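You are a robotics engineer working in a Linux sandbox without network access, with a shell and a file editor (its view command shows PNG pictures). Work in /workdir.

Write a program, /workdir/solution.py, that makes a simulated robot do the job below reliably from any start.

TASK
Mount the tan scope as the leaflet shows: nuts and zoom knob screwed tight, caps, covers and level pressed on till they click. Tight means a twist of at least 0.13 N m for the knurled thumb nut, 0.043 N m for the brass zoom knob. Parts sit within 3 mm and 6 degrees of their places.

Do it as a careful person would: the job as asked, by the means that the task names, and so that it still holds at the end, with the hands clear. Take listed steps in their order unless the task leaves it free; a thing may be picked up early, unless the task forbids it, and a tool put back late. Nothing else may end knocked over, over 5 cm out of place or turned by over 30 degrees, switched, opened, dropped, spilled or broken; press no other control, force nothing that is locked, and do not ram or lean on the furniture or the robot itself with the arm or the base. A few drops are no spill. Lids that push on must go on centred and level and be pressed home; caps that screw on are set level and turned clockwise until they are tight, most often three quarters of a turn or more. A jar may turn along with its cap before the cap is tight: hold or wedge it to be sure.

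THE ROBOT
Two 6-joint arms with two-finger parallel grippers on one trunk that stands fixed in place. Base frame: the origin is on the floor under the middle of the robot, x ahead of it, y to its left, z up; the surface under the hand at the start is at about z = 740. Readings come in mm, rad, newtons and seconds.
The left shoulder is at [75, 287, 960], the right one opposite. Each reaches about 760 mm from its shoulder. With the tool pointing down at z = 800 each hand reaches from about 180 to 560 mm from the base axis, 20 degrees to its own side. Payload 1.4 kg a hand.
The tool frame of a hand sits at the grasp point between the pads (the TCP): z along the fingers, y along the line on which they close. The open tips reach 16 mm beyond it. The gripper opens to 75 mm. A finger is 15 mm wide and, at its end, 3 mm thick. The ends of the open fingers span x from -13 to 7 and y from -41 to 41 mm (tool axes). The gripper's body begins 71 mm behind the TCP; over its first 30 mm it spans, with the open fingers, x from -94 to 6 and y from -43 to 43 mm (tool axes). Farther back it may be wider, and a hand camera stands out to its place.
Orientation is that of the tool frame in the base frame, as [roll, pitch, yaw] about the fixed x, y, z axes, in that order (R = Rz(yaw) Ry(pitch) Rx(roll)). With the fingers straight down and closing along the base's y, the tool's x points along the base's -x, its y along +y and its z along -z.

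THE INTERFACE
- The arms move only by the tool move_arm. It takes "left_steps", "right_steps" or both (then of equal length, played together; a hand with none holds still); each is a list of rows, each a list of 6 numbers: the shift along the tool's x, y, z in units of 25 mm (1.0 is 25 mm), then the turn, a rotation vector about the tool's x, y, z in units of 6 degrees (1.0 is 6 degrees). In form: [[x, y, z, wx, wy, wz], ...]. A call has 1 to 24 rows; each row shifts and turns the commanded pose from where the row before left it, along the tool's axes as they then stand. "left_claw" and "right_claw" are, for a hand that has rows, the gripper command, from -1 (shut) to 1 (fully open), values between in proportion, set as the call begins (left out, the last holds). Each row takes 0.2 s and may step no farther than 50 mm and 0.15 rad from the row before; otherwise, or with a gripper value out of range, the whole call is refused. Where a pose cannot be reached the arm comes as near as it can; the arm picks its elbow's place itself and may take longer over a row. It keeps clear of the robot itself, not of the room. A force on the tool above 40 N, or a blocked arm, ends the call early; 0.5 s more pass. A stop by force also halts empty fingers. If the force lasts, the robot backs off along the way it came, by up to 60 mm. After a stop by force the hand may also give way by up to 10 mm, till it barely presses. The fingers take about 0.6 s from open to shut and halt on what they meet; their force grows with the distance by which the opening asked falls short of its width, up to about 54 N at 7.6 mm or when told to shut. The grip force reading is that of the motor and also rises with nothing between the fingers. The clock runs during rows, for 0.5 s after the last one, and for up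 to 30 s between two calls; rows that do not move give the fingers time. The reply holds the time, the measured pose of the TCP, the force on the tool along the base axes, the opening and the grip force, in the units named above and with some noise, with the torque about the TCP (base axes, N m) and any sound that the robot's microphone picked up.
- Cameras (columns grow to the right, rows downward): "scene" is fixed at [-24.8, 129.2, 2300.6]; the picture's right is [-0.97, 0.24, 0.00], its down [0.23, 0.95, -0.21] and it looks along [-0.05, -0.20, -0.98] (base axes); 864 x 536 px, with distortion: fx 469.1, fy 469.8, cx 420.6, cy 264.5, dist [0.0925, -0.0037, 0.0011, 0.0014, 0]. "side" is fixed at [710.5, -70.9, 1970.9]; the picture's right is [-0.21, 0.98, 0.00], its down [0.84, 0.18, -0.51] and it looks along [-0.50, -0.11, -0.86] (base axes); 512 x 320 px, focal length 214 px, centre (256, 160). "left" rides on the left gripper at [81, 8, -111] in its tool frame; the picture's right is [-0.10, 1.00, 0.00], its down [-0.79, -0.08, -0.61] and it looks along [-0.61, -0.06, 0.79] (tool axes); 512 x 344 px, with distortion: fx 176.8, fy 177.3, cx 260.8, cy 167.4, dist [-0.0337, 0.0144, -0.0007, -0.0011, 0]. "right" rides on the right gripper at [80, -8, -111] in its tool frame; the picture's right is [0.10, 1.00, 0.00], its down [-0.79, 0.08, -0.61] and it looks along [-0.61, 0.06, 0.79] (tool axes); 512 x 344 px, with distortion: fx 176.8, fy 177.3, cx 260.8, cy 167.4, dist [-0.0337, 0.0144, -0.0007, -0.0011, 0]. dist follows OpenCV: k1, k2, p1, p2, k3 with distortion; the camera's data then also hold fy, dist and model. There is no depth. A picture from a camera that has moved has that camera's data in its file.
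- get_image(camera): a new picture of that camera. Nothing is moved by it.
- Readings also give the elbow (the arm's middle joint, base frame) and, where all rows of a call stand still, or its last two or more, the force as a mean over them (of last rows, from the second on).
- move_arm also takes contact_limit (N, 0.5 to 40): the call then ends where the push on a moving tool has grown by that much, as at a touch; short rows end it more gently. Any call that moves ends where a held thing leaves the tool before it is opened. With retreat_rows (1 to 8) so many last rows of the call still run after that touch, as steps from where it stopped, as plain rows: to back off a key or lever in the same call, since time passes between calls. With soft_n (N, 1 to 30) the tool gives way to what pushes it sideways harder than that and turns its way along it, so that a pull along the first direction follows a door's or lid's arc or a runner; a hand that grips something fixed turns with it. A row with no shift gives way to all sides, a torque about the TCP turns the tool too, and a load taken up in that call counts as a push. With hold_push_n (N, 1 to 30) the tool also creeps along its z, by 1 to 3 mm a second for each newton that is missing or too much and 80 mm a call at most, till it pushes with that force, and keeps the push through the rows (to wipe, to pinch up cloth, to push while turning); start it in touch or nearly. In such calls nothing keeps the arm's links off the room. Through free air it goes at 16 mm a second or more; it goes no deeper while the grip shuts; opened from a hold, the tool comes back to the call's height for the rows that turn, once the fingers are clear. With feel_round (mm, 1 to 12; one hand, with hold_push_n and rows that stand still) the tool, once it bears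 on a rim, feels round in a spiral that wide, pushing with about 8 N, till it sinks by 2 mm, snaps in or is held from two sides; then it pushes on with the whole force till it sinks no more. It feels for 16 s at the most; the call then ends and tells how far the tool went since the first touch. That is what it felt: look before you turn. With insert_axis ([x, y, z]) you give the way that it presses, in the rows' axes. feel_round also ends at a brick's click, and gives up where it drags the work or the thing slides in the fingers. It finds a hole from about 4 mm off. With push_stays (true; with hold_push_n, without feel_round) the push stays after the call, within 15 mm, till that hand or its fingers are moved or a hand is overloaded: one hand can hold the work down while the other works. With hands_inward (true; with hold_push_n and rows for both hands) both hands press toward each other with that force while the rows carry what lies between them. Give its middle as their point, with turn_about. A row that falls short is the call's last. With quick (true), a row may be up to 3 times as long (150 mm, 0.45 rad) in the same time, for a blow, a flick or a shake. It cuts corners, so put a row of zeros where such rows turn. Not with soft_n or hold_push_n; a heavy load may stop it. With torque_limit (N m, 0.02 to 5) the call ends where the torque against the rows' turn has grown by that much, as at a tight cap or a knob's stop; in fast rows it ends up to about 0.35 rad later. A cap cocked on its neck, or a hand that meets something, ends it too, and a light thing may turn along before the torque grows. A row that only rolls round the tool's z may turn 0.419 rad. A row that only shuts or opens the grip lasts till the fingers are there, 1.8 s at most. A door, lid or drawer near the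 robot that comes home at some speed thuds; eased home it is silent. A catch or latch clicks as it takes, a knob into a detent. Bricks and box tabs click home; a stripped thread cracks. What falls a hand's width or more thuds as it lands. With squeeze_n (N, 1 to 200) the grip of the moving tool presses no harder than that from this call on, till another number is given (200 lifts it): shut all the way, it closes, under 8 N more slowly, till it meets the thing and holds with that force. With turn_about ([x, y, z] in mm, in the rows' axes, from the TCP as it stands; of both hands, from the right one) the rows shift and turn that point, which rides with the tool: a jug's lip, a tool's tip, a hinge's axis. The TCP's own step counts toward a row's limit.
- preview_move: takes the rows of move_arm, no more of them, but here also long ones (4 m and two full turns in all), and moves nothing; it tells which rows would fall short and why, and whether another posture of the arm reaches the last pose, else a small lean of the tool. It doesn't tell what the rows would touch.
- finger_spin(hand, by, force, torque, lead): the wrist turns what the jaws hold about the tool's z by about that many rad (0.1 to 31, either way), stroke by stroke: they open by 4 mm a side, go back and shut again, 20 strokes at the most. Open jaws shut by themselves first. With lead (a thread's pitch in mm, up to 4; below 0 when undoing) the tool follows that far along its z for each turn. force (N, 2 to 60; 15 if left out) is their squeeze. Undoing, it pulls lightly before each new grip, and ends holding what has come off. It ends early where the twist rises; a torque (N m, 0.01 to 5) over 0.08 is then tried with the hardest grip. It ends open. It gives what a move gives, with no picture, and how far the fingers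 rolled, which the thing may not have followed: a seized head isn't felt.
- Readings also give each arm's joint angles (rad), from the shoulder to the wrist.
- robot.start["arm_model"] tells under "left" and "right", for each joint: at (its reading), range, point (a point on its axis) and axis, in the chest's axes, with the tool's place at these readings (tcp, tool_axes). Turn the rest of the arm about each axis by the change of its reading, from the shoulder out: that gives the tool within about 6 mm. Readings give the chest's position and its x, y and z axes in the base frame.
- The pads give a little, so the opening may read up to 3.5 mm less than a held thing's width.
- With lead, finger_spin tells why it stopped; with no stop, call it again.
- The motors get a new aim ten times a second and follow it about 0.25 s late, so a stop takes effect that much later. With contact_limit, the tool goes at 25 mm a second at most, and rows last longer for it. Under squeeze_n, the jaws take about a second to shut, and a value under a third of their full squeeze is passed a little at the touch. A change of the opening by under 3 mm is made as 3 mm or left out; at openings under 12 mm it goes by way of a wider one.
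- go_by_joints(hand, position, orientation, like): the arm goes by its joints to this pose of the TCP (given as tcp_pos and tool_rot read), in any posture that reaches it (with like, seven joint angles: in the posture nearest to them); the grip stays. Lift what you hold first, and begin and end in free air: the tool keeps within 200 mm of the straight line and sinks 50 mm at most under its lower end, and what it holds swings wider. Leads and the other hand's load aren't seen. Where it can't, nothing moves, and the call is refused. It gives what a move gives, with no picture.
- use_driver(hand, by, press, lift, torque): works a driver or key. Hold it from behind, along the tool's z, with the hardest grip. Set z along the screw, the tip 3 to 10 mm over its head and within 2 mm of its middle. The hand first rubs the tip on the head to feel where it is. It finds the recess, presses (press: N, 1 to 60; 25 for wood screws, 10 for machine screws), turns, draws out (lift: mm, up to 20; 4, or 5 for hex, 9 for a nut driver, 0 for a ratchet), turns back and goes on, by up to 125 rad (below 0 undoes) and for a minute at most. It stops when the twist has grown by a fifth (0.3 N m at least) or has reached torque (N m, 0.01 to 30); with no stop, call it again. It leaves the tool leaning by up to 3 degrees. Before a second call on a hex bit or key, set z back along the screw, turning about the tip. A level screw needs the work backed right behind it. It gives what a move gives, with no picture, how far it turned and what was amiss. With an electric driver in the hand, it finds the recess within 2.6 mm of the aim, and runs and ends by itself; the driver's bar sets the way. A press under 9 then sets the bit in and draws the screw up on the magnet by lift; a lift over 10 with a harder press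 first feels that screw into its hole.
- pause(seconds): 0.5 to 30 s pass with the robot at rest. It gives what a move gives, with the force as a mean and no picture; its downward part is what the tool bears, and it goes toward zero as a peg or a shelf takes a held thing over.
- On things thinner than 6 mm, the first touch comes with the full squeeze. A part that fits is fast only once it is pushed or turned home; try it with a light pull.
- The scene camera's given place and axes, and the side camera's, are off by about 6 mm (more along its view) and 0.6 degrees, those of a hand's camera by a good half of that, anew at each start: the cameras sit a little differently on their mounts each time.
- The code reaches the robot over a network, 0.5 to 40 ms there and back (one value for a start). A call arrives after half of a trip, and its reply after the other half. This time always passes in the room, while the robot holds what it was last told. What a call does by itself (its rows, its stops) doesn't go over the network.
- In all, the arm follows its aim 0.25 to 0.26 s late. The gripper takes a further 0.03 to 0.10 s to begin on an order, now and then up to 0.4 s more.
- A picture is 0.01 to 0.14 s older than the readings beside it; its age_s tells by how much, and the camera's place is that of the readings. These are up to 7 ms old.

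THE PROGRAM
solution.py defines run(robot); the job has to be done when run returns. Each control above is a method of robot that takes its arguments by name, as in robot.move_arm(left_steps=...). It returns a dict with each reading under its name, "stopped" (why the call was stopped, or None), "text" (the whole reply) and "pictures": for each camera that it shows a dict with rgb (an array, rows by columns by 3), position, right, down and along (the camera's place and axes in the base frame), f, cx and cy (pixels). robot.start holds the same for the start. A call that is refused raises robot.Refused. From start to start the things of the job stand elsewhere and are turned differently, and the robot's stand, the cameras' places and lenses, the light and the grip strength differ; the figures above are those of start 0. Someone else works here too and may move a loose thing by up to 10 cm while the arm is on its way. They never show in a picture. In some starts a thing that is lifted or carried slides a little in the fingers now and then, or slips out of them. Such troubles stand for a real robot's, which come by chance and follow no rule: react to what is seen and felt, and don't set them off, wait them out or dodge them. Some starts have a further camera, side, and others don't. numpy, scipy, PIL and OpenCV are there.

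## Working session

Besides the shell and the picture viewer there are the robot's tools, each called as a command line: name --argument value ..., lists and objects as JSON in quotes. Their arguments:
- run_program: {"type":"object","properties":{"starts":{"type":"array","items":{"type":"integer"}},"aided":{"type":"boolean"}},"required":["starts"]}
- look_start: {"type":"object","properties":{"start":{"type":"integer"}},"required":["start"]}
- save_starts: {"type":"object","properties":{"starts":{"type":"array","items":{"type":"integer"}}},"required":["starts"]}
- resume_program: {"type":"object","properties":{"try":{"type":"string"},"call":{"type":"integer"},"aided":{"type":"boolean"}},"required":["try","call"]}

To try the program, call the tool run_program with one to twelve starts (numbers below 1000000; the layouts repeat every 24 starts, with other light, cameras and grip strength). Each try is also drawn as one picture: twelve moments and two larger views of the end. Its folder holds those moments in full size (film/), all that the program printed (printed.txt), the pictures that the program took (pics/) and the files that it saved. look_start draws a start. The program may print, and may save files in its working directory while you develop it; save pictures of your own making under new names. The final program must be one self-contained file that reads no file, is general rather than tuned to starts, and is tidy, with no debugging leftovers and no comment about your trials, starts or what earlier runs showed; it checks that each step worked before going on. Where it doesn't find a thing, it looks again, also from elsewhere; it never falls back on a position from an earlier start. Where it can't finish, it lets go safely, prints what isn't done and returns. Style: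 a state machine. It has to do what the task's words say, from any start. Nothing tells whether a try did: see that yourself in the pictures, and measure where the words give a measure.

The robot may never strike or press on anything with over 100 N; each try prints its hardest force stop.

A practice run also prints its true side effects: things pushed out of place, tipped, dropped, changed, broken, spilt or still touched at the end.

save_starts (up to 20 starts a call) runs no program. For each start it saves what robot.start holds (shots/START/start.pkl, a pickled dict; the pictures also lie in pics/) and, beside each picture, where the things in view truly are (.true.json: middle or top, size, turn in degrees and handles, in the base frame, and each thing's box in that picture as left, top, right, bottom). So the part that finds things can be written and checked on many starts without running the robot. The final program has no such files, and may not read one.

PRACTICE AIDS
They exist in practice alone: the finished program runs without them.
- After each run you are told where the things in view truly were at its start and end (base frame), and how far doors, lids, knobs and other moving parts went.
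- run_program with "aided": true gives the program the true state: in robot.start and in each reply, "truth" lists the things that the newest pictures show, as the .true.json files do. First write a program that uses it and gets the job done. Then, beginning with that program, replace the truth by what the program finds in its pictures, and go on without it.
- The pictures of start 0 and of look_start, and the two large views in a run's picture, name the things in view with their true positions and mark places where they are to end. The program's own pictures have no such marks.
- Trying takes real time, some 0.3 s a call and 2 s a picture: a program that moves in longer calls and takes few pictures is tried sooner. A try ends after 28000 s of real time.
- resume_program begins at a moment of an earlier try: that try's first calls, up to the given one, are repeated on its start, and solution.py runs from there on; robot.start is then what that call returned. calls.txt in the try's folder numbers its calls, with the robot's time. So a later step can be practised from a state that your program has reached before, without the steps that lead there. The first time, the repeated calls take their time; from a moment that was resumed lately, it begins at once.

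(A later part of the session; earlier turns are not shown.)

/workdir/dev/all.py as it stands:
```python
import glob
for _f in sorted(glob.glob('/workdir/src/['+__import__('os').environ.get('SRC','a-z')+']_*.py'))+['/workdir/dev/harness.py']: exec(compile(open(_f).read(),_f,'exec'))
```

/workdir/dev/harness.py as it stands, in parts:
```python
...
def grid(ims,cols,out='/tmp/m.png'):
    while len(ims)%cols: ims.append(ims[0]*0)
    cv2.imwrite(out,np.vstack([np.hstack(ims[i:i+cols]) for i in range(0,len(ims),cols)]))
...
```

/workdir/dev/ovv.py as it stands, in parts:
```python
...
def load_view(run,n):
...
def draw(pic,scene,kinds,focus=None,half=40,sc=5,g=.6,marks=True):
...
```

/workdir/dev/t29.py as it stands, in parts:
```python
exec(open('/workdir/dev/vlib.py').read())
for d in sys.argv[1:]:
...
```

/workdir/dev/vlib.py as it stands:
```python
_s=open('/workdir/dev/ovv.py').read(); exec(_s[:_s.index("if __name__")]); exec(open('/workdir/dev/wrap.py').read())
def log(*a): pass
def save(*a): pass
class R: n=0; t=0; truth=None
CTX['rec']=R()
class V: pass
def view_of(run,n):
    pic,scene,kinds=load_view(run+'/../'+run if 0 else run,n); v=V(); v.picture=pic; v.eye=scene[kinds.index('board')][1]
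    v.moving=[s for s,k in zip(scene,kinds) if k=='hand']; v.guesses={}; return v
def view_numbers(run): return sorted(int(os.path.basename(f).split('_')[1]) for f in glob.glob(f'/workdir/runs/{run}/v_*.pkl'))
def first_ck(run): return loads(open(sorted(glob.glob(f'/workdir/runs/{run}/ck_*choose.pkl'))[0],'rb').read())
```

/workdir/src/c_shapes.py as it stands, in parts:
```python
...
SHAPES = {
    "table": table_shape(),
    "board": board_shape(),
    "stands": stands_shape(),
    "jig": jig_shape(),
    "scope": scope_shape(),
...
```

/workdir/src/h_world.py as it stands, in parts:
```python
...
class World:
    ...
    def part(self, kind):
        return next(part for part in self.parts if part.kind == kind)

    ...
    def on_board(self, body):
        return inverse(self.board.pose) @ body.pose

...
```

```bash
cd /workdir; cat src/i_search.py
```

```text
# ---------------------------------------------------------------------------
# Finding parts: whatever the known scene doesn't explain is matched against their shapes
# ---------------------------------------------------------------------------

# How the board's stands hold some of the parts. These are only the first guesses to be tested.
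ON_STANDS = {
    "scope": pose((110, 215, 34.4)),
    "knob": pose((-20, -370, 24)),
    "small cap": pose((-70, 281, 14), rot(Y, -90)),
    "big cover": pose((-74, -164, 29), rot(X, 90)),
    "small cover": pose((-59, 364, 23.6), rot(X, -90)),
}
STANDING = spreads((2, 2, 0.5), (1, 1, 2))
VIEW_ERROR = np.diag(spreads(0.7, 0.7) ** 2)


def grown(mask, pixels):
    return cv2.dilate(np.uint8(mask), np.ones((2 * pixels + 1,) * 2)) > 0


def usualness(mesh, local):
    """Most parts stand upright and nuts lie flat; another attitude has to fit clearly better."""
    usual = 90 if mesh is SHAPES["nut"] else 0
    return 1.0 if abs(angle_between(local[:3, 2], Z) - usual) < 4 else 0.85


class Search:
    """One view, set against the scene without some of its parts."""

    def __init__(self, world, view, without=()):
        self.world, self.picture, self.eye = world, view.picture, view.eye
        picture, self.camera = view.picture, inverse(view.eye)[:3, 3]
        self.tones = tone(picture.opponent)
        # Colours bleed across edges, which tints thin dark things.
        contrast = cv2.morphologyEx(picture.opponent[..., 1:], cv2.MORPH_GRADIENT, np.ones((7, 7)))
        self.bleed = 0.3 * np.linalg.norm(contrast, axis=-1) / np.exp(self.tones[..., 0]) * (picture.opponent[..., 0] < 60)
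        self.flat = np.float32(picture.flat(np.moveaxis(np.mgrid[:picture.height, :picture.width][::-1], 0, -1)))
        self.scene = [(body.mesh, self.eye @ world.on_board(body))
                      for body in world.fixtures + world.resting() if body not in without] + view.moving
        coarse = self.flat[::2, ::2]
        self.depth, owner, material = (
            np.kron(np.float32(value).reshape(coarse.shape[:2]), np.ones((2, 2), "f"))[:picture.height, :picture.width]
            for value in cast(self.scene, coarse.reshape(-1, 2))[:3])
        self.background = np.where(owner < 0, np.inf, -np.inf)
        for index in np.unique(material).astype(int):
            near = grown(material == index, 2)
            self.background[near] = np.maximum(self.background[near], self.likelihood(index, near))
        self.on_table = (owner >= 0) & (owner < len(world.fixtures))
        self.known_odds = {}

    def likelihood(self, material, window=...):
        return likelihood(self.tones[window], material, self.bleed[window] * (PALETTE[material, 0] < 50))

    def odds(self, material):
        """For each pixel, up to 1: whether it looks more like this material than like the scene.
        Steel may mirror the scene, so less speaks against it."""
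        if material not in self.known_odds:
            rival = np.maximum(self.background, likelihood(tone(PALETTE)[material], material) - 4.5)
            least = -0.55 if material == MATERIAL["steel"] else -1
            self.known_odds[material] = np.float32(np.clip((self.likelihood(material) - rival) / 2.5, least, 1))
        return self.known_odds[material]

    def any_odds(self, mesh, window=...):
        return np.max([self.odds(material)[window] for material in mesh.colours], 0)

    def shows(self, mesh, local):
        middle = apply(self.eye @ local, mesh.centre)
        return middle[2] > 40 and np.abs(flatten(middle)).max() < 1.8 and self.picture.inside(
            self.picture.pixels(flatten(middle)))

    def window(self, mesh, local):
        """The rows and columns that the mesh covers, with a margin."""
        pixels = self.picture.pixels(flatten(apply(self.eye @ local, mesh.vertices)))
        low = np.clip(pixels.min(0) - 5, 0, 1e4).astype(int)
        high = np.clip(pixels.max(0) + 6, 0, 1e4).astype(int)
        stride = 1 + int(mesh.radius * self.picture.focal[0] / norm(apply(self.eye @ local, mesh.centre)) / 36)
        return slice(low[1], high[1], stride), slice(low[0], high[0], stride)

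    def stamp(self, mesh, local, window):
        """The mesh's depth and material at each pixel of a window."""
        flat = self.flat[window]
        depth, _, material, _ = cast([(mesh, self.eye @ local)], flat.reshape(-1, 2))
        return depth.reshape(flat.shape[:2]), material.reshape(flat.shape[:2])

    def refine(self, mesh, local, cover):
        """Fits the mesh's outline near a pose of some covariance. Gives the new pose and covariance, and the fit."""
        axes, frame = both(self.eye), self.eye @ local
        fit = Fit(self.picture, self.scene + [(mesh, frame)], [len(self.scene)], axes @ cover @ axes.T + VIEW_ERROR)
        if fit.good:
            information, pull = fit.softened(fit_bias(mesh, frame) + VIEW_ERROR)
            cover = cover @ np.linalg.inv(np.eye(6) + axes.T @ information @ axes @ cover)
            local = nudged(local, cover @ axes.T @ pull)
        return local, cover, fit

    def count(self, mesh, local):
        """The pixels that speak for the mesh at a pose less those against it, and how many it covers."""
        if not self.shows(mesh, local):
            return 0.0, 0.0
        window = self.window(mesh, local)
        depth, material = self.stamp(mesh, local, window)
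        seen = depth < self.depth[window] + 2
        score = sum(self.odds(index)[window][seen & (material == index)].sum() for index in np.unique(material))
        score -= 0.7 * np.maximum(self.any_odds(mesh, window)[grown(seen, 3) & ~grown(seen, 1)], 0).sum()
        return max(score, -0.3 * seen.sum()) * window[0].step ** 2, seen.sum() * window[0].step ** 2

    def place_of(self, blob):
        return apply(inverse(self.eye), np.median(rays_of(self.flat[blob]) * self.depth[blob][:, None], 0))

    def blobs(self, mesh, region):
        """Masks of unexplained patches that have the mesh's colours and about its size."""
        odd = (cv2.blur(self.any_odds(mesh), (3, 3)) > 0) & self.on_table
        count, labels = cv2.connectedComponents(cv2.morphologyEx(np.uint8(odd), cv2.MORPH_OPEN, np.ones((3, 3))))
        areas = np.bincount(labels[labels > 0], (self.depth[labels > 0] / self.picture.focal[0]) ** 2, count)
        sizes = np.sort(np.ptp(mesh.vertices, axis=0))
        fitting = (areas > 0.25 * sizes[0] * sizes[1]) & (areas < 6 * sizes[1] * sizes[2])
        masks = (labels == label for label in np.flatnonzero(fitting))
        return [mask for mask in masks if region(self.place_of(mask))]

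    def point_at(self, pixel, height):
        """Where a pixel's ray passes a height above the board."""
        ray = rays_of(self.picture.flat(pixel)) @ self.eye[:3, :3]
        return self.camera + ray * (height - self.camera[2]) / ray[2]

    def slide(self, mesh, local, reach):
        """Slides the mesh's image about by some pixels. Gives the best score, its shift and the image's area."""
        window = self.window(mesh, local)
        material, stride = self.stamp(mesh, local, window)[1], window[0].step
        if not material.any():
            return 0, np.zeros(2), 1
        slack = stride * math.ceil(reach / stride)
        rows, columns = (np.clip(part.start - slack + stride * np.arange(size + 2 * slack // stride), 0, limit - 1)
                         for part, size, limit in zip(window, material.shape, self.depth.shape))
        scores = sum(cv2.matchTemplate(self.odds(index)[np.ix_(rows, columns)], np.float32(material == index), cv2.TM_CCORR)
                     for index in np.unique(material[material > 0]))
        shift = np.array(np.unravel_index(scores.argmax(), scores.shape)[::-1]) * stride - slack
        return scores.max() * stride ** 2, shift, np.count_nonzero(material) * stride ** 2

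    def layings(self, mesh, blob):
        """The best few ways to lay the mesh over a blob, at the height of the board."""
        pixels = np.argwhere(blob)[:, ::-1]
        results = []
        for rest in mesh.rests:
            middle = apply(rest, mesh.centre)
            place = self.point_at(pixels.mean(0), middle[2])
            step = 360 / np.clip(round(mesh.radius), 16, 72)
            for yaw in np.arange(0, 360 / len(mesh.spins) if abs(rest[2, 2]) > 0.99 else 360, step):
                local = pose(place, rot(Z, yaw)) @ pose(-middle) @ rest
                score, shift, area = self.slide(mesh, local, 2 + np.ptp(pixels, axis=0).max() / 3)
                if score > 0.15 * area:
                    results.append((score * usualness(mesh, local), local, place, shift))
        best = []
        results.sort(key=lambda result: -result[0])
        for score, local, place, shift in results:
            if score > 0.75 * results[0][0] and all(mesh.turn_between(local, other) > 40 for other in best):
                best.append(shifted(local, self.point_at(pixels.mean(0) + shift, place[2]) - place))
        return best[:3]

    def guesses(self, mesh, region):
        """Poses in which the mesh might lie in a region of the board's frame, each with its spread.
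        Near an edge it may lie on either level, or be propped up between them."""
        found = []
        for local in (local for blob in self.blobs(mesh, region) for local in self.layings(mesh, blob)):
            ray = apply(local, mesh.centre) - self.camera
            for floor in (-BOARD_THICKNESS, 0, PLATE_TOP):
                moved = shifted(local, ray * floor / ray[2])
                floors = self.world.floors(apply(moved, mesh.hull.corners))
                if floor in floors:
                    found += [(moved, LYING), (moved, PROPPED)]
        return found


class Sighting:
    """A part of some kind fitted near a pose to several views, and how well it explains them."""

    def __init__(self, searches, kind, local, spread):
        mesh, cover, fits = SHAPES[kind], np.diag(spread ** 2), []
        searches = sorted((search for search in searches if search.shows(mesh, local)),
                          key=lambda search: norm(search.camera - local[:3, 3]))[:3]
        for search in searches:
            local, cover, fit = search.refine(mesh, local, cover)
            fits.append(fit)
        self.kind, self.local, self.spread = kind, local, np.sqrt(np.diag(cover)) + spreads((0.7, 0.7, 0), (0, 0, 1))
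        score, area = np.sum([(0, 0)] + [search.count(mesh, local) for search in searches], 0)
        self.share = sum(fit.share * fit.amount for fit in fits) / max(sum(fit.amount for fit in fits), 1)
        self.quality = score / max(area, 1)
        self.merit = score * (0.5 + self.share) * usualness(mesh, local) * (0.92 if spread is PROPPED else 1)
        self.convincing = self.merit > 70 and self.quality + self.share > 0.72 and self.quality > 0.15 and self.share > 0.25


def work_area(place):
    return place[0] < 245 and place[1] < 470


def overlap(mesh, frame, other, other_frame):
    """Whether two shapes would take up much the same room."""
    if norm(apply(frame, mesh.centre) - apply(other_frame, other.centre)) > mesh.radius + other.radius:
        return False
    if mesh.radius > other.radius:
        return overlap(other, other_frame, mesh, frame)
    points = apply(inverse(other_frame) @ frame, mesh.cloud)
    if other is SHAPES["scope"]:
        return (np.hypot(points[:, 0], points[:, 2]) < 14).mean() > 0.2
    return (other.hull.gaps(points.T) < 1).mean() > 0.2


def adopt(world, sightings):
    """Gives missing parts the places of the best convincing sightings, as far as those are free."""
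    for sighting in sorted(sightings, key=lambda sighting: -sighting.merit):
        part = next((part for part in world.missing() if part.kind == sighting.kind), None)
        if part and sighting.convincing and not any(
                overlap(part.mesh, sighting.local, other.mesh, world.on_board(other)) for other in world.resting()):
            part.set(world.board, sighting.local, sighting.spread)
            part.found = True


def distinct(mesh, guesses):
    """The guesses, less those that repeat an earlier one."""
    kept = []
    for local, spread in guesses:
        if not any(spread is own and norm(local[:3, 3] - other[:3, 3]) < 3 and mesh.turn_between(local, other) < 14
                   for other, own in kept):
            kept.append((local, spread))
    return kept


def discover(world, views):
    """Looks for the missing parts in some views: on their stands, where they last were, and all over the work area."""
    def kinds():
        return sorted({part.kind for part in world.missing()})

    searches = [Search(world, view) for view in views]
    standing = [Sighting(searches, kind, ON_STANDS[kind], STANDING) for kind in kinds() if kind in ON_STANDS]
    adopt(world, [sighting for sighting in standing if sighting.quality + sighting.share > 0.9])
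    if any(sighting.kind not in kinds() for sighting in standing):
        searches.clear()
        searches += [Search(world, view) for view in views if kinds()]
    sightings = standing + [Sighting(searches, part.kind, world.on_board(part), spread)
                            for part in world.missing() if part.parent for spread in (LYING, PROPPED)]
    for kind in kinds():
        for view, search in zip(views, searches):
            if kind not in view.guesses:
                view.guesses[kind] = search.guesses(SHAPES[kind], work_area)
        guesses = distinct(SHAPES[kind], [guess for view in views for guess in view.guesses[kind]])
        fitted = [Sighting(searches, kind, *guess) for guess in guesses]
        sightings += [sighting for sighting in fitted if world.bears(SHAPES[kind], sighting.local)]
    adopt(world, sightings)
    return not kinds()


def confirm(world, view, part):
    """Whether a close view shows the part as it is believed to lie, and no other attitude fits better."""
    search, mesh, local = Search(world, view, [part]), part.mesh, world.on_board(part)
    here = Sighting([search], part.kind, local, spreads(0.7, 1.5))
    if not here.convincing or part.kind == "scope":
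        return here.convincing
    rivals = [Sighting([search], part.kind, *guess)
              for guess in search.guesses(mesh, lambda place: norm((place - local[:3, 3])[:2]) < mesh.radius + 25)]
    return not any(rival.merit > 1.12 * here.merit and mesh.turn_between(rival.local, local) > 35
                   and overlap(mesh, rival.local, mesh, local) for rival in rivals)
```

```bash
cd /workdir; cat dev/ovv.py; cat dev/zoom.py; for s in 15 20; do grep -nE "STATE|plan|look|fingers|confirm|ENTER" runs/027_start$s/log.txt | awk '/choose large cap/{f=1} f' | sed -E 's/ (stands|board|knob|plain strap|red strap|nut|scope|jig|small cap|big cover|small cover|level):[0-9.]+\/[0-9]+//g; s/ +/ /g' | cut -c1-150 | head -24; done
```

```text
# overlay viewer: ovv.py RUN n[,n..] [kind-to-zoom] [half] [scale]
exec(open('/workdir/dev/all.py').read())
def load_view(run,n):
    d=f'/workdir/runs/{run}'; f=glob.glob(f'{d}/v_{n:04d}_*.pkl')[0]; side=f[:-4].split('_')[-1]
    bodies,openings,gain=loads(open(f,'rb').read())
    if run not in _C: _C[run]={c[0]:c for c in calls(run) if c[1]=='get_image'}
    data=dict(_C[run][n][3]['pictures'][side]); 
    ps=sorted((p for p in glob.glob(f'{d}/pics/*.png') if not os.path.basename(p).startswith('000')),key=lambda p:int(os.path.basename(p).split('_')[0]))
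    p=ps[sorted(_C[run]).index(n)+len(ps)-len(_C[run])]; assert side in p
    data['rgb']=cv2.imread(p)[...,::-1]
    pic=Picture(data); pic.balance(gain if gain is not None else np.ones(3))
    k=iter(openings); scene=[(hand_shape(round(next(k),1)) if kind=='hand' else SHAPES[kind],fr) for kind,fr in bodies]
    return pic,scene,[b[0] for b in bodies]
_C={}
def draw(pic,scene,kinds,focus=None,half=40,sc=5,g=.6,marks=True):
    if focus is None: crop=(0,0,512,344)
    else:
        i=focus if isinstance(focus,int) else min((i for i,k in enumerate(kinds) if k==focus),key=lambda i:norm(scene[i][1][:3,3]-(0,-20,130)))
        c=pic.pixels(flatten(apply(scene[i][1],scene[i][0].centre))).round().astype(int); c=np.clip(c,half,(512-half,344-half)); crop=(c[0]-half,c[1]-half,c[0]+half,c[1]+half)
    im=(255*(pic.rgb[crop[1]:crop[3],crop[0]:crop[2],::-1]/255)**g).astype(np.uint8); im=cv2.resize(im,None,fx=sc,fy=sc,interpolation=cv2.INTER_CUBIC)
    E=Edges(pic,scene,[i for i,k in enumerate(kinds) if k!='table'],3,1.5 if sc>2 else 2.5)
    if len(E.flat) and marks:
        m,c=E.match(np.zeros(len(E.flat)),1.5)
        for p,cc,mm in zip((pic.pixels(E.flat)-crop[:2]+.5)*sc-.5,c,m): cv2.circle(im,(int(round(p[0])),int(round(p[1]))),0 if sc<4 else 1,(0,255,0) if cc>.3 and abs(mm)<.7 else (0,0,255),-1)
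    return im[::-1,::-1].copy()
if __name__=='__main__':
    run=sys.argv[1]; ns=[int(x) for x in sys.argv[2].split(',')]; focus=sys.argv[3] if len(sys.argv)>3 and sys.argv[3]!='-' else None
    half=int(sys.argv[4]) if len(sys.argv)>4 else 40; sc=int(sys.argv[5]) if len(sys.argv)>5 else (5 if focus else 2)
    ims=[draw(*load_view(run,n),focus,half,sc) for n in ns]
    grid(ims,min(len(ims),max(1,1300//ims[0].shape[1])))
# zoom.py RUN scale cols call:x0,y0,x1,y1 (coords in the overlay's 3x rotated crop) 
exec(open('/workdir/dev/all.py').read())
C={n:d for n,nm,kw,d in calls(sys.argv[1]) if nm=='get_image'}
sc=float(sys.argv[2]); cols=int(sys.argv[3]); ims=[]
for a in sys.argv[4:]:
    n,b=a.split(':'); x0,y0,w,h=map(int,b.split(','))
    p=list(C[int(n)]['pictures'].values())[0]; im=np.asarray(p['rgb'])[10:210,106:406][::-1,::-1,::-1]
    im=(255*(im[y0:y0+h,x0:x0+w]/255)**.7).astype(np.uint8)
    ims.append(cv2.resize(im,None,fx=sc,fy=sc,interpolation=cv2.INTER_CUBIC))
grid(ims,cols)
986:STATE choose large cap call 885 t 1327 cpu 115
987: plan large cap [-180. 15. 5.] left Site cost 8.7 (0.0 1.3 0.9) w 33.8 take z,x [-0.2 -0.08 -0.98] [-0.98 0.05 0.2 ] leave [ 0.11 0.15 -0.98] [0.2
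988:STATE approach large cap call 885 t 1327 cpu 116
989: look 888 left [-0.1 -0.6 0.4|0.3 0.0 0.1] large cap:0.20/55 hand:0.77/88 jig [-3.5 -1.1 0.9|-0.1 -0.2 1.5] 0.1s
991: confirm large cap False True bel [-180.3 14.7 5.1] true [-179 15 5] y87 t90 0.1s
992:STATE search large cap call 888 t 1337 cpu 117
994: look 891 right [-0.1 0.3 0.0|0.1 -0.0 0.1] hand:0.97/86 jig [-3.6 -0.7 0.9|-0.1 -0.2 1.5] 0.2s
996: look 893 right [-0.2 -0.7 1.2|0.0 -0.2 0.0] hand:0.78/44 jig [-3.6 -0.8 0.9|-0.1 -0.2 1.5] 0.2s
998:STATE choose large cap call 893 t 1350 cpu 119
999: plan large cap [-180. 14. 5.] right Seat cost 8.8 (3.0 3.8 2.0) w 33.8 take z,x [-0.26 0.26 -0.93] [-0.96 -0.02 0.26] leave [ 0.96 0.05 -0.26] [-
1000:STATE approach large cap call 893 t 1350 cpu 119
1001: look 895 right [-0.5 -0.8 0.7|-0.1 -0.2 -0.1] large cap:0.28/66 hand:0.83/83 jig [-3.5 -0.9 0.9|-0.1 -0.2 1.5] 0.1s
1002:STATE grasp large cap call 895 t 1356 cpu 120
1004: look 897 right [0.5 0.2 0.0|0.1 -0.0 0.0] large cap:0.25/65 hand:0.65/81 jig [-3.5 -0.9 0.9|-0.1 -0.2 1.5] 0.1s
1006: fingers 899 0 -> 32.9 51.2
1007: look 901 right [0.6 -0.3 -0.2|0.1 0.0 -0.0] large cap:0.62/58 jig [-3.6 -0.9 0.9|-0.1 -0.2 1.5] 0.1s
1009:STATE carry large cap call 901 t 1360 cpu 120
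1010: look 903 right [-0.2 -0.0 1.6|-0.1 -0.0 0.0] large cap:0.53/33 jig [-3.5 -0.9 0.9|-0.1 -0.2 1.5] 0.4s
1012:STATE assist large cap call 903 t 1366 cpu 120
1014:STATE insert large cap call 904 t 1370 cpu 120
1016: look 908 right [-0.1 0.3 -0.6|-0.2 0.0 -0.0] large cap:0.50/25 jig [-3.5 -0.9 0.9|-0.1 -0.2 1.5] 0.4s
1018: look 909 left [0.1 -1.7 1.6|0.0 -0.2 0.1] large cap:0.66/40 hand:0.66/86 jig [-3.3 -0.7 0.8|-0.1 -0.2 1.6] 0.3s
1026: look 920 right [-0.0 0.4 -0.1|-0.0 -0.1 0.1] large cap:0.43/24 jig [-3.3 -0.8 0.8|-0.1 -0.2 1.5] 0.4s
1028: look 921 left [-0.1 -0.1 -0.1|0.0 -0.0 0.0] large cap:0.70/40 hand:0.67/86 jig [-3.0 -0.8 0.8|-0.1 -0.2 1.7] 0.2s
904:STATE choose large cap call 813 t 1243 cpu 93
905: plan large cap [-72. 461. -1.] left Seat cost 4.0 (0.6 2.1 1.3) w 33.8 take z,x [ 0.13 0.49 -0.86] [-0.25 -0.83 -0.5 ] leave [ 0.31 -0.4 -0.86] [
906:STATE approach large cap call 813 t 1243 cpu 94
907: look 815 left [3.1 1.6 0.9|-0.7 -0.3 0.2] large cap:0.28/64 hand:0.88/80 jig [-1.4 0.8 0.8|-0.1 -0.1 0.5] 0.1s
921: confirm large cap True True bel [-72.4 461.2 -0.7] true [-73 454 5] y167 t90 0.4s
922:STATE grasp large cap call 815 t 1248 cpu 94
924: look 817 left [-0.4 -0.7 0.2|-0.0 0.2 -0.1] large cap:0.20/61 hand:0.89/80 jig [-1.4 0.8 0.8|-0.1 -0.1 0.5] 0.1s
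926: fingers 819 0 -> 32.9 56.5
927: look 821 left [0.2 0.3 0.1|-0.1 0.0 0.0] large cap:0.57/52 jig [-1.4 0.8 0.8|-0.1 -0.1 0.5] 0.1s
929:STATE carry large cap call 821 t 1254 cpu 94
930: look 823 left [-2.1 -1.0 -1.0|0.1 0.0 0.1] large cap:0.51/56 jig [-1.4 0.7 0.8|-0.1 -0.1 0.5] 0.3s
932:STATE assist large cap call 823 t 1258 cpu 95
934:STATE insert large cap call 824 t 1262 cpu 95
936: look 829 left [0.5 1.1 0.8|0.0 -0.0 0.1] large cap:0.58/53 jig [-1.5 0.4 0.8|-0.1 -0.1 0.5] 0.2s
938: look 830 right [-2.5 -0.6 -0.5|-0.2 -0.1 0.2] large cap:0.36/18 hand:0.65/66 jig [-1.3 0.5 0.8|-0.1 -0.1 0.5] 0.3s
940: look 835 left [0.4 0.9 1.2|-0.1 0.1 0.1] large cap:0.60/52 jig [-1.4 0.3 0.8|-0.1 -0.1 0.5] 0.3s
942: look 836 right [-0.1 0.1 0.0|-0.0 -0.0 0.0] large cap:0.20/16 hand:0.64/65 jig [-1.4 0.2 0.8|-0.1 -0.1 0.5] 0.3s
944: look 841 left [-0.5 -0.4 1.0|-0.0 0.1 0.0] large cap:0.62/53 jig [-1.4 0.1 0.8|-0.1 -0.1 0.5] 0.2s
946: look 842 right [-0.0 0.0 0.0|-0.0 -0.0 0.0] large cap:0.24/18 hand:0.65/66 jig [-1.3 0.1 0.8|-0.1 -0.1 0.5] 0.2s
948: look 843 left [-0.0 -0.2 0.1|-0.1 -0.0 0.0] large cap:0.63/53 jig [-1.4 0.0 0.8|-0.1 -0.1 0.5] 0.2s
950: look 844 right [-0.0 -0.0 0.0|-0.0 -0.0 0.0] large cap:0.23/17 hand:0.64/64 jig [-1.3 -0.0 0.8|-0.1 -0.1 0.5] 0.2s
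958: look 851 left [0.4 -0.3 2.4|-0.2 -0.1 0.1] large cap:0.62/53 jig [-1.5 -0.1 0.8|-0.1 -0.1 0.5] 0.2s
960: look 852 right [-0.0 -0.0 0.0|-0.0 -0.0 0.0] large cap:0.28/18 hand:0.65/66 jig [-1.2 -0.1 0.8|-0.1 -0.1 0.5] 0.2s
963: ENTER large cap False aim [0. 0.] h 23.3
```

```bash
cd /workdir; export OMP_NUM_THREADS=1; cat > /tmp/a.py <<'E'
exec(open('/workdir/dev/vlib.py').read())
ims=[]
for run,ns in (('027_start15',(888,891,893,895,897,901,903,909)),('027_start20',(815,817,821,830))):
    for n in ns:
        pic,scene,kinds=load_view(run,n)
        if 'large cap' not in kinds:
            j=first_ck(run); scene=scene+[(SHAPES['large cap'],scene[kinds.index('board')][1]@j.world.on_board(j.world.part('large cap')))]; kinds=kinds+['large cap']
        ims.append(draw(pic,scene,kinds,'large cap',36,4,g=.5,marks=False))
grid(ims,4)
E
python3 /tmp/a.py
```

```text
(no output)
```

View /tmp/m.png

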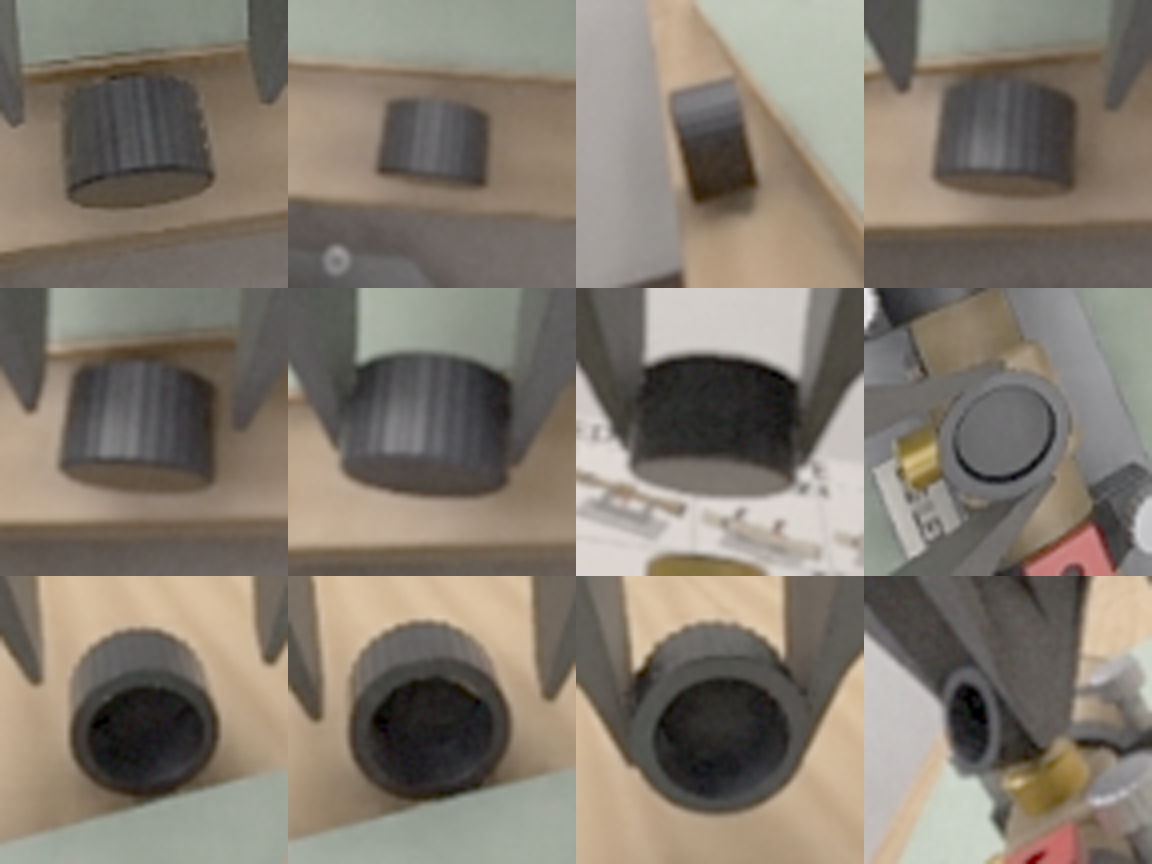

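```bash
cd /workdir; cat src/d_vision.py
```

```text
# ---------------------------------------------------------------------------
# Pictures: projection, ray casting and edge matching
# ---------------------------------------------------------------------------

# Brightness and two colour differences.
TO_OPPONENT = np.array([[0.33, 0.34, 0.33], [1.0, -1.0, 0.0], [0.45, 0.45, -0.9]])
PALETTE = np.array([look[0] for look in LOOKS.values()], float) @ TO_OPPONENT.T
SHADE_SPREAD, HUE_SPREAD, FLICKER = np.array([look[1:] for look in LOOKS.values()], float).T


def tone(opponent):
    """Log brightness and hue of colours."""
    bright = np.maximum(opponent[..., :1], 0) + 25
    return np.concatenate([np.log(bright), opponent[..., 1:] / bright], -1)


def misfit(tones, material, slack=0.0):
    """Squared distance of tones from a material's, in units of its spread."""
    gap = tones - tone(PALETTE)[material]
    return ((gap[..., 0] / SHADE_SPREAD[material]) ** 2
            + (gap[..., 1] ** 2 + gap[..., 2] ** 2) / (HUE_SPREAD[material] + slack) ** 2)


def likelihood(tones, material, slack=0.0):
    """Log density of tones on a material, with heavy tails."""
    return -3 * np.log1p(misfit(tones, material, slack) / 4) - np.log(SHADE_SPREAD * HUE_SPREAD ** 2)[material]


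def edge_filters():
    """For each pair of materials: the colour mix that rises by 1 from the first to the
    second, and how far that step stands out of the flicker."""
    step = PALETTE[None] - PALETTE[:, None]
    doubt = (SHADE_SPREAD * (PALETTE[:, 0] + 25)) ** 2
    doubt = np.minimum(doubt[None] + doubt[:, None], 1e4)
    step[..., 0] *= np.clip(1 - 0.8 * doubt / np.maximum(step[..., 0] ** 2, 1), 0, 1)
    noise = np.full(step.shape, 3.5 ** 2)
    noise[..., 0] = (FLICKER[None] ** 2 + FLICKER[:, None] ** 2) / 2
    power = (step ** 2 / noise).sum(-1)
    filters = step / noise / np.maximum(power, 1)[..., None]
    power[0, :] = power[:, 0] = 0
    return filters, np.sqrt(power)


EDGE_FILTER, EDGE_POWER = edge_filters()


class Picture:
    """One camera picture with its lens model."""

    def __init__(self, data):
        self.rgb = np.asarray(data["rgb"])
        self.height, self.width = self.rgb.shape[:2]
        self.focal = np.array([data["f"], data.get("fy", data["f"])], float)
        self.centre = np.array([data["cx"], data["cy"]], float) - 0.5
        self.dist = np.array(data.get("dist", np.zeros(5)), float)
        axes = np.array([data["right"], data["down"], data["along"]], float).T
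        self.given = pose(data["position"], Rotation.from_matrix(axes).as_matrix())
        self.balance(np.ones(3))

    def balance(self, gain):
        """Takes the camera's brightness and colour cast out."""
        self.opponent = cv2.GaussianBlur(self.rgb * np.float32(gain), (0, 0), 0.5) @ np.float32(TO_OPPONENT.T)

    def pixels(self, flat):
        """Pixels of points (x / z, y / z) of the camera's frame."""
        k1, k2, p1, p2, k3 = self.dist
        x, y = flat[..., 0], flat[..., 1]
        r2 = np.minimum(x * x + y * y, 4.0)
        scale = 1 + r2 * (k1 + r2 * (k2 + r2 * k3))
        bent = np.stack([x * scale + 2 * p1 * x * y + p2 * (r2 + 2 * x * x),
                         y * scale + p1 * (r2 + 2 * y * y) + 2 * p2 * x * y], -1)
        return bent * self.focal + self.centre

    def flat(self, pixels):
        pixels = np.asarray(pixels, float)
        flat = (pixels - self.centre) / self.focal
        for _ in range(6):
            flat = flat + (pixels - self.pixels(flat)) / self.focal
        return flat

    def inside(self, pixels, margin=2):
        return ((pixels >= margin) & (pixels < np.array([self.width, self.height]) - 1 - margin)).all(-1)

    def sample(self, image, pixels):
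        """Image values at an (n, m, 2) array of pixels."""
        pixels = np.float32(pixels)
        return cv2.remap(image, pixels[..., 0], pixels[..., 1], cv2.INTER_CUBIC,
                         borderMode=cv2.BORDER_REPLICATE)


def flatten(points):
    return points[..., :2] / np.maximum(points[..., 2:], 1e-3)


def rays_of(flat):
    return np.concatenate([flat, np.ones(flat.shape[:-1] + (1,))], -1)


def cast(bodies, flat):
    """First hit of each ray on (mesh, pose in the camera's frame) pairs.

    Gives the depth, the body's index (-1 for none), the material and the normal.
    """
    rays = np.float32(rays_of(flat))
    lengths = np.linalg.norm(rays, axis=1)
    depth = np.full(len(rays), np.inf)
    owner = np.full(len(rays), -1)
    material = np.zeros(len(rays), int)
    normal = np.zeros((len(rays), 3))
    for index, (mesh, frame) in enumerate(bodies):
        centre = apply(frame, mesh.centre)
        gap = centre @ centre - mesh.radius ** 2
        near = np.flatnonzero(rays @ centre > lengths * math.sqrt(gap)) if gap > 0 else np.arange(len(rays))
        if not len(near):
            continue
        corners = apply(frame, mesh.vertices)[mesh.faces]
        normals = mesh.normals @ frame[:3, :3].T
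        offsets = (normals * corners[:, 0]).sum(1)
        front = np.flatnonzero((offsets < -1e-6) & (corners[..., 2].max(1) > 1))
        if not len(front):
            continue
        corners = corners[front]
        walls = np.float32(unit(np.cross(corners, np.roll(corners, -1, 1))))
        for chunk in np.array_split(near, 1 + len(near) * len(front) // 400000):
            bundle = rays[chunk]
            hit = bundle @ walls[:, 0].T < 1e-6
            hit &= bundle @ walls[:, 1].T < 1e-6
            hit &= bundle @ walls[:, 2].T < 1e-6
            ray, face = np.divmod(np.flatnonzero(hit), len(front))
            ray, face = chunk[ray], front[face]
            distance = offsets[face] / np.minimum((rays[ray] * normals[face]).sum(1), -1e-9)
            order = np.argsort(-distance)
            order = order[distance[order] < depth[ray[order]]]
            ray, face = ray[order], face[order]
            depth[ray], owner[ray] = distance[order], index
            material[ray], normal[ray] = mesh.materials[face], normals[face]
    return depth, owner, material, normal


def edge_samples(mesh, frame, picture, spacing):
    """Points along the outlines and creases of a mesh, with their directions, in its own frame."""
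    vertices = apply(frame, mesh.vertices)
    facing = ((mesh.normals @ frame[:3, :3].T) * vertices[mesh.faces[:, 0]]).sum(1) < 0
    first, second = facing[mesh.edge_faces].T
    chosen = np.flatnonzero((first != second) | (mesh.sharp & first))
    start, end = vertices[mesh.edges[chosen, 0]], vertices[mesh.edges[chosen, 1]]
    ahead = np.maximum(start[:, 2], end[:, 2]) > 25
    chosen, start, end = chosen[ahead], start[ahead], end[ahead]
    with np.errstate(divide="ignore", invalid="ignore"):
        cut = (25 - start[:, 2]) / (end[:, 2] - start[:, 2])
    low, high = np.where(start[:, 2] < 25, cut, 0.0), np.where(end[:, 2] < 25, cut, 1.0)
    a, b = start + low[:, None] * (end - start), start + high[:, None] * (end - start)
    length = np.linalg.norm(flatten(a) - flatten(b), axis=1) * picture.focal[0]
    total = np.r_[0, np.cumsum(np.minimum(length / spacing, 150))]
    marks = np.arange(0.5, total[-1])
    k = np.searchsorted(total, marks) - 1
    share = (marks - total[k]) / (total[k + 1] - total[k])
    share = share / b[k, 2] / (share / b[k, 2] + (1 - share) / a[k, 2])
    start, end = mesh.vertices[mesh.edges[chosen[k], 0]], mesh.vertices[mesh.edges[chosen[k], 1]]
    return start + (low[k] + share * (high[k] - low[k]))[:, None] * (end - start), end - start


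class Edges:
    """The visible model edges of a scene, each with its match strength across the edge."""

    STEP = 0.5

    def __init__(self, picture, bodies, members, reach, spacing=2.0):
        """members are the indices of the bodies to be matched; reach and spacing are in pixels."""
        self.picture = picture
        rows = []
        for index in members:
            mesh, frame = bodies[index]
            local, tangent = edge_samples(mesh, frame, picture, spacing * (1 + mesh.radius / 300))
            rows.append((np.full(len(local), index), local, apply(frame, local), tangent @ frame[:3, :3].T))
        self.owner, self.local, self.points, tangent = (np.concatenate(column) for column in zip(*rows))
        self.flat = flatten(self.points)
        run = unit(tangent[:, :2] - self.flat * tangent[:, 2:])
        self.across = np.stack([-run[:, 1], run[:, 0]], 1)
        self.keep(picture.inside(picture.pixels(self.flat)) & (np.abs(self.flat) < 1.8).all(1))
        self.keep(cast(bodies, self.flat)[0] > self.points[:, 2] - 1.0)
        self.offsets = np.arange(-reach, reach + 0.01, self.STEP)
        self.strength = self.trust = np.zeros((0, len(self.offsets)))
        self.weight = self.outward = np.zeros(0)
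        if len(self.owner):
            self.measure(bodies)

    def keep(self, mask):
        for name, value in vars(self).items():
            if name != "offsets" and isinstance(value, np.ndarray):
                setattr(self, name, value[mask])

    def beside(self, offsets):
        steps = np.asarray(offsets)[None, :, None] / self.picture.focal[0]
        return self.flat[:, None] + steps * self.across[:, None]

    def measure(self, bodies):
        count = len(self.owner)
        depth, owner, material, normal = cast(bodies, self.beside([-2.4, -0.8, 0.8, 2.4]).reshape(-1, 2))
        depth, owner, material = (value.reshape(count, 4) for value in (depth, owner, material))
        normal = normal.reshape(count, 4, 3)
        wide = np.arange(self.offsets[0] - 2, self.offsets[-1] + 2.01, self.STEP)
        pixels = self.picture.pixels(self.beside(wide))
        line = self.picture.sample(self.picture.opponent, pixels)
        first, second = material[:, 1], material[:, 2]
        slope = line[:, 6:-2] - line[:, 2:-6]
        unsure = EDGE_POWER[first, second] < 4
        signed = np.maximum(np.einsum("nmc,nc->nm", slope, EDGE_FILTER[first, second]), 0)
        either = np.linalg.norm(slope, axis=2) / (25 + 2 * (FLICKER[first] + FLICKER[second]))[:, None]
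        tones = tone(line)
        slack = 0.1 * np.linalg.norm(tone(PALETTE)[first, 1:] - tone(PALETTE)[second, 1:], axis=1)[:, None]
        doubt = misfit(tones[:, :-8], first[:, None], slack) + misfit(tones[:, 8:], second[:, None], slack)
        strength = np.where(unsure[:, None], either, signed)
        self.trust = 1 / (1 + (doubt / 14) ** 2)
        self.strength = strength * self.picture.inside(pixels[:, 4:-4], 1)
        self.outward = 1.0 * (owner[:, 1] == self.owner) - (owner[:, 2] == self.owner)
        plain = material[:, 1] == material[:, 2]
        flush = plain & ((normal[:, 1] * normal[:, 2]).sum(1) > 0.8)
        crowded = ((material[:, 0] != material[:, 1]) | (material[:, 2] != material[:, 3]))
        hidden = ((depth[:, 1:3] < self.points[:, 2:] - 3) & (owner[:, 1:3] != self.owner[:, None])).any(1)
        self.weight = np.where(plain, 0.25, 1.0) * np.where(crowded, 0.4, 1.0) * np.where(unsure & ~plain, 0.4, 1.0)
        self.keep(~flush & ~hidden)

    def match(self, guess, spread):
        """Where the edge lies across each sample, near the guess, and how clearly it shows."""
        strength = self.strength
        peak = np.zeros(strength.shape, bool)
        peak[:, 1:-1] = (strength[:, 1:-1] >= strength[:, :-2]) & (strength[:, 1:-1] > strength[:, 2:])
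        away = (self.offsets[None] - guess[:, None]) / np.reshape(spread, (-1, 1))
        best = np.argmax(np.minimum(strength, 0.6) * self.trust * peak * np.exp(-0.5 * away ** 2), 1)
        rows = np.arange(len(best))
        best = np.clip(best, 1, len(self.offsets) - 2)
        left, middle, right = strength[rows, best - 1], strength[rows, best], strength[rows, best + 1]
        fine = np.clip(0.5 * (left - right) / np.minimum(left - 2 * middle + right, -1e-6), -1, 1)
        clarity = np.clip((middle - 0.08) / 0.25, 0, 1) * self.trust[rows, best] * peak[rows, best]
        return self.offsets[best] + fine * self.STEP, clarity

    def shift_of(self, points):
        """How far the samples have moved across their edges when they lie at these points."""
        return ((flatten(points) - self.flat) * self.across).sum(-1) * self.picture.focal[0]

    def gradient(self, points):
        """Pixels across the edge per millimetre along the camera's axes."""
        lateral = self.across * self.picture.focal[0] / points[:, 2:]
        return np.c_[lateral, -(lateral * flatten(points)).sum(1)]

    def jacobian(self, points, origin):
        """Pixels across the edge per unit of a twist about the origin."""
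        gradient = self.gradient(points)
        return np.c_[gradient, np.cross(points - origin, gradient)]

    def search(self, origin, doubt):
        """The twist within the doubt (a covariance) that best lays the edges on the picture's."""
        values, vectors = np.linalg.eigh(doubt)
        root = vectors * np.sqrt(np.maximum(values, 0))
        slopes = self.jacobian(self.points, origin) @ root / self.STEP
        gain = np.float32(self.weight[:, None] * self.trust * np.minimum(self.strength, 0.6))
        rows, middle = np.arange(len(gain)), len(self.offsets) // 2
        draws = np.random.default_rng(0)
        mean, scatter = np.zeros(6), 1.3 * np.eye(6)
        for _ in range(7):
            blur = max(0.35 * math.sqrt(((slopes @ scatter) ** 2).sum(1).mean()), 1.0)
            table = cv2.GaussianBlur(gain, (0, 1), blur) * math.sqrt(blur)
            tries = mean + draws.standard_normal((240, 6)) @ scatter.T
            columns = np.clip(np.rint(tries @ slopes.T).astype(int) + middle, 0, 2 * middle)
            scores = table[rows, columns].mean(1) - 0.002 * (tries ** 2).sum(1)
            best = tries[np.argsort(-scores)[:24]]
            mean = best.mean(0)
            scatter = np.linalg.cholesky(0.75 * np.cov(best.T) + 0.25 * scatter @ scatter.T)
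        return root @ mean


class Fit:
    """Some bodies of a scene fitted to a picture as one rigid thing.

    The twist is about the first body's origin, along the camera's axes. 'share' is the part of
    the outline that was found, 'amount' how much outline there was to find.
    """

    def __init__(self, picture, bodies, members, doubt, accept=None):
        self.origin, self.swell = bodies[members[0]][1][:3, 3], bodies[members[0]][0].swell
        self.twist, self.share, self.amount = np.zeros(6), 0.0, 0.0
        self.information = self.pull = None
        edges = self.edges(picture, bodies, members, 3.0, accept)
        if edges.weight.sum() < 6:
            return
        slopes = edges.jacobian(edges.points, self.origin)
        blur = math.sqrt(np.percentile(((slopes @ doubt) * slopes).sum(1), 80))
        if blur > 1.0:
            wide = self.edges(picture, bodies, members, min(round(2.7 * blur + 2), 30), accept)
            self.twist = wide.search(self.origin, doubt)
        for spreads in ((2.5, 1.8), (1.5, 1.2, 1.2)):
            if self.twist.any():
                edges = self.edges(picture, bodies, members, 4.0, accept)
            if edges.weight.sum() < 6:
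                return
            self.refine(edges, doubt, spreads)
        self.amount = edges.weight.sum()

    @property
    def good(self):
        return self.share > 0.25 and self.amount > 10

    def softened(self, bias):
        """What the fit tells of the twist, in information form, if it is wrong by a bias of this covariance."""
        soften = np.linalg.inv(np.eye(6) + self.information @ bias)
        return soften @ self.information, soften @ self.pull

    def motion(self):
        return nudged(pose(self.origin), self.twist) @ pose(-self.origin)

    def edges(self, picture, bodies, members, reach, accept):
        motion = self.motion()
        moved = [(mesh, motion @ frame if index in members else frame) for index, (mesh, frame) in enumerate(bodies)]
        edges = Edges(picture, moved, members, reach)
        if accept:
            edges.keep(accept(edges))
        return edges

    def refine(self, edges, doubt, spreads):
        """Robust Gauss-Newton steps; the whole outline may seem a little swollen or shrunk."""
        unmoved = apply(inverse(self.motion()), edges.points)
        for spread in spreads:
            points = apply(self.motion(), unmoved)
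            expected = edges.shift_of(points)
            found, clarity = edges.match(expected, spread)
            miss = found - expected
            weight = edges.weight * clarity / (1 + (2 * miss / spread) ** 2)
            self.share = (edges.weight * clarity * np.exp(-0.5 * (miss / 0.9) ** 2)).sum() / edges.weight.sum()
            slopes = np.c_[edges.jacobian(points, self.origin + self.twist[:3]), edges.outward]
            information = slopes.T @ (slopes * weight[:, None]) / 0.6 ** 2
            pull = slopes.T @ (weight * miss) / 0.6 ** 2
            swell = information[:6, 6] / (information[6, 6] + 1 / self.swell ** 2)
            self.information = information[:6, :6] - np.outer(swell, information[6, :6])
            self.pull = pull[:6] - swell * pull[6] + self.information @ self.twist
            self.twist = doubt @ np.linalg.solve(np.eye(6) + self.information @ doubt, self.pull)


def fit_bias(mesh, frame):
    """The covariance of what a fit gets wrong however long the outline is; the frame is before the camera."""
    sight, distance = unit(frame[:3, 3]), norm(frame[:3, 3])
    size = 2 * mesh.radius * 177 / distance
    result = np.diag(spreads(0.05 + distance / 1000, 0.1 + 8 / mesh.radius) ** 2)
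    result[:3, :3] += np.outer(sight, sight) * (distance * (0.002 + 1.4 * mesh.swell / size)) ** 2
    return result
```

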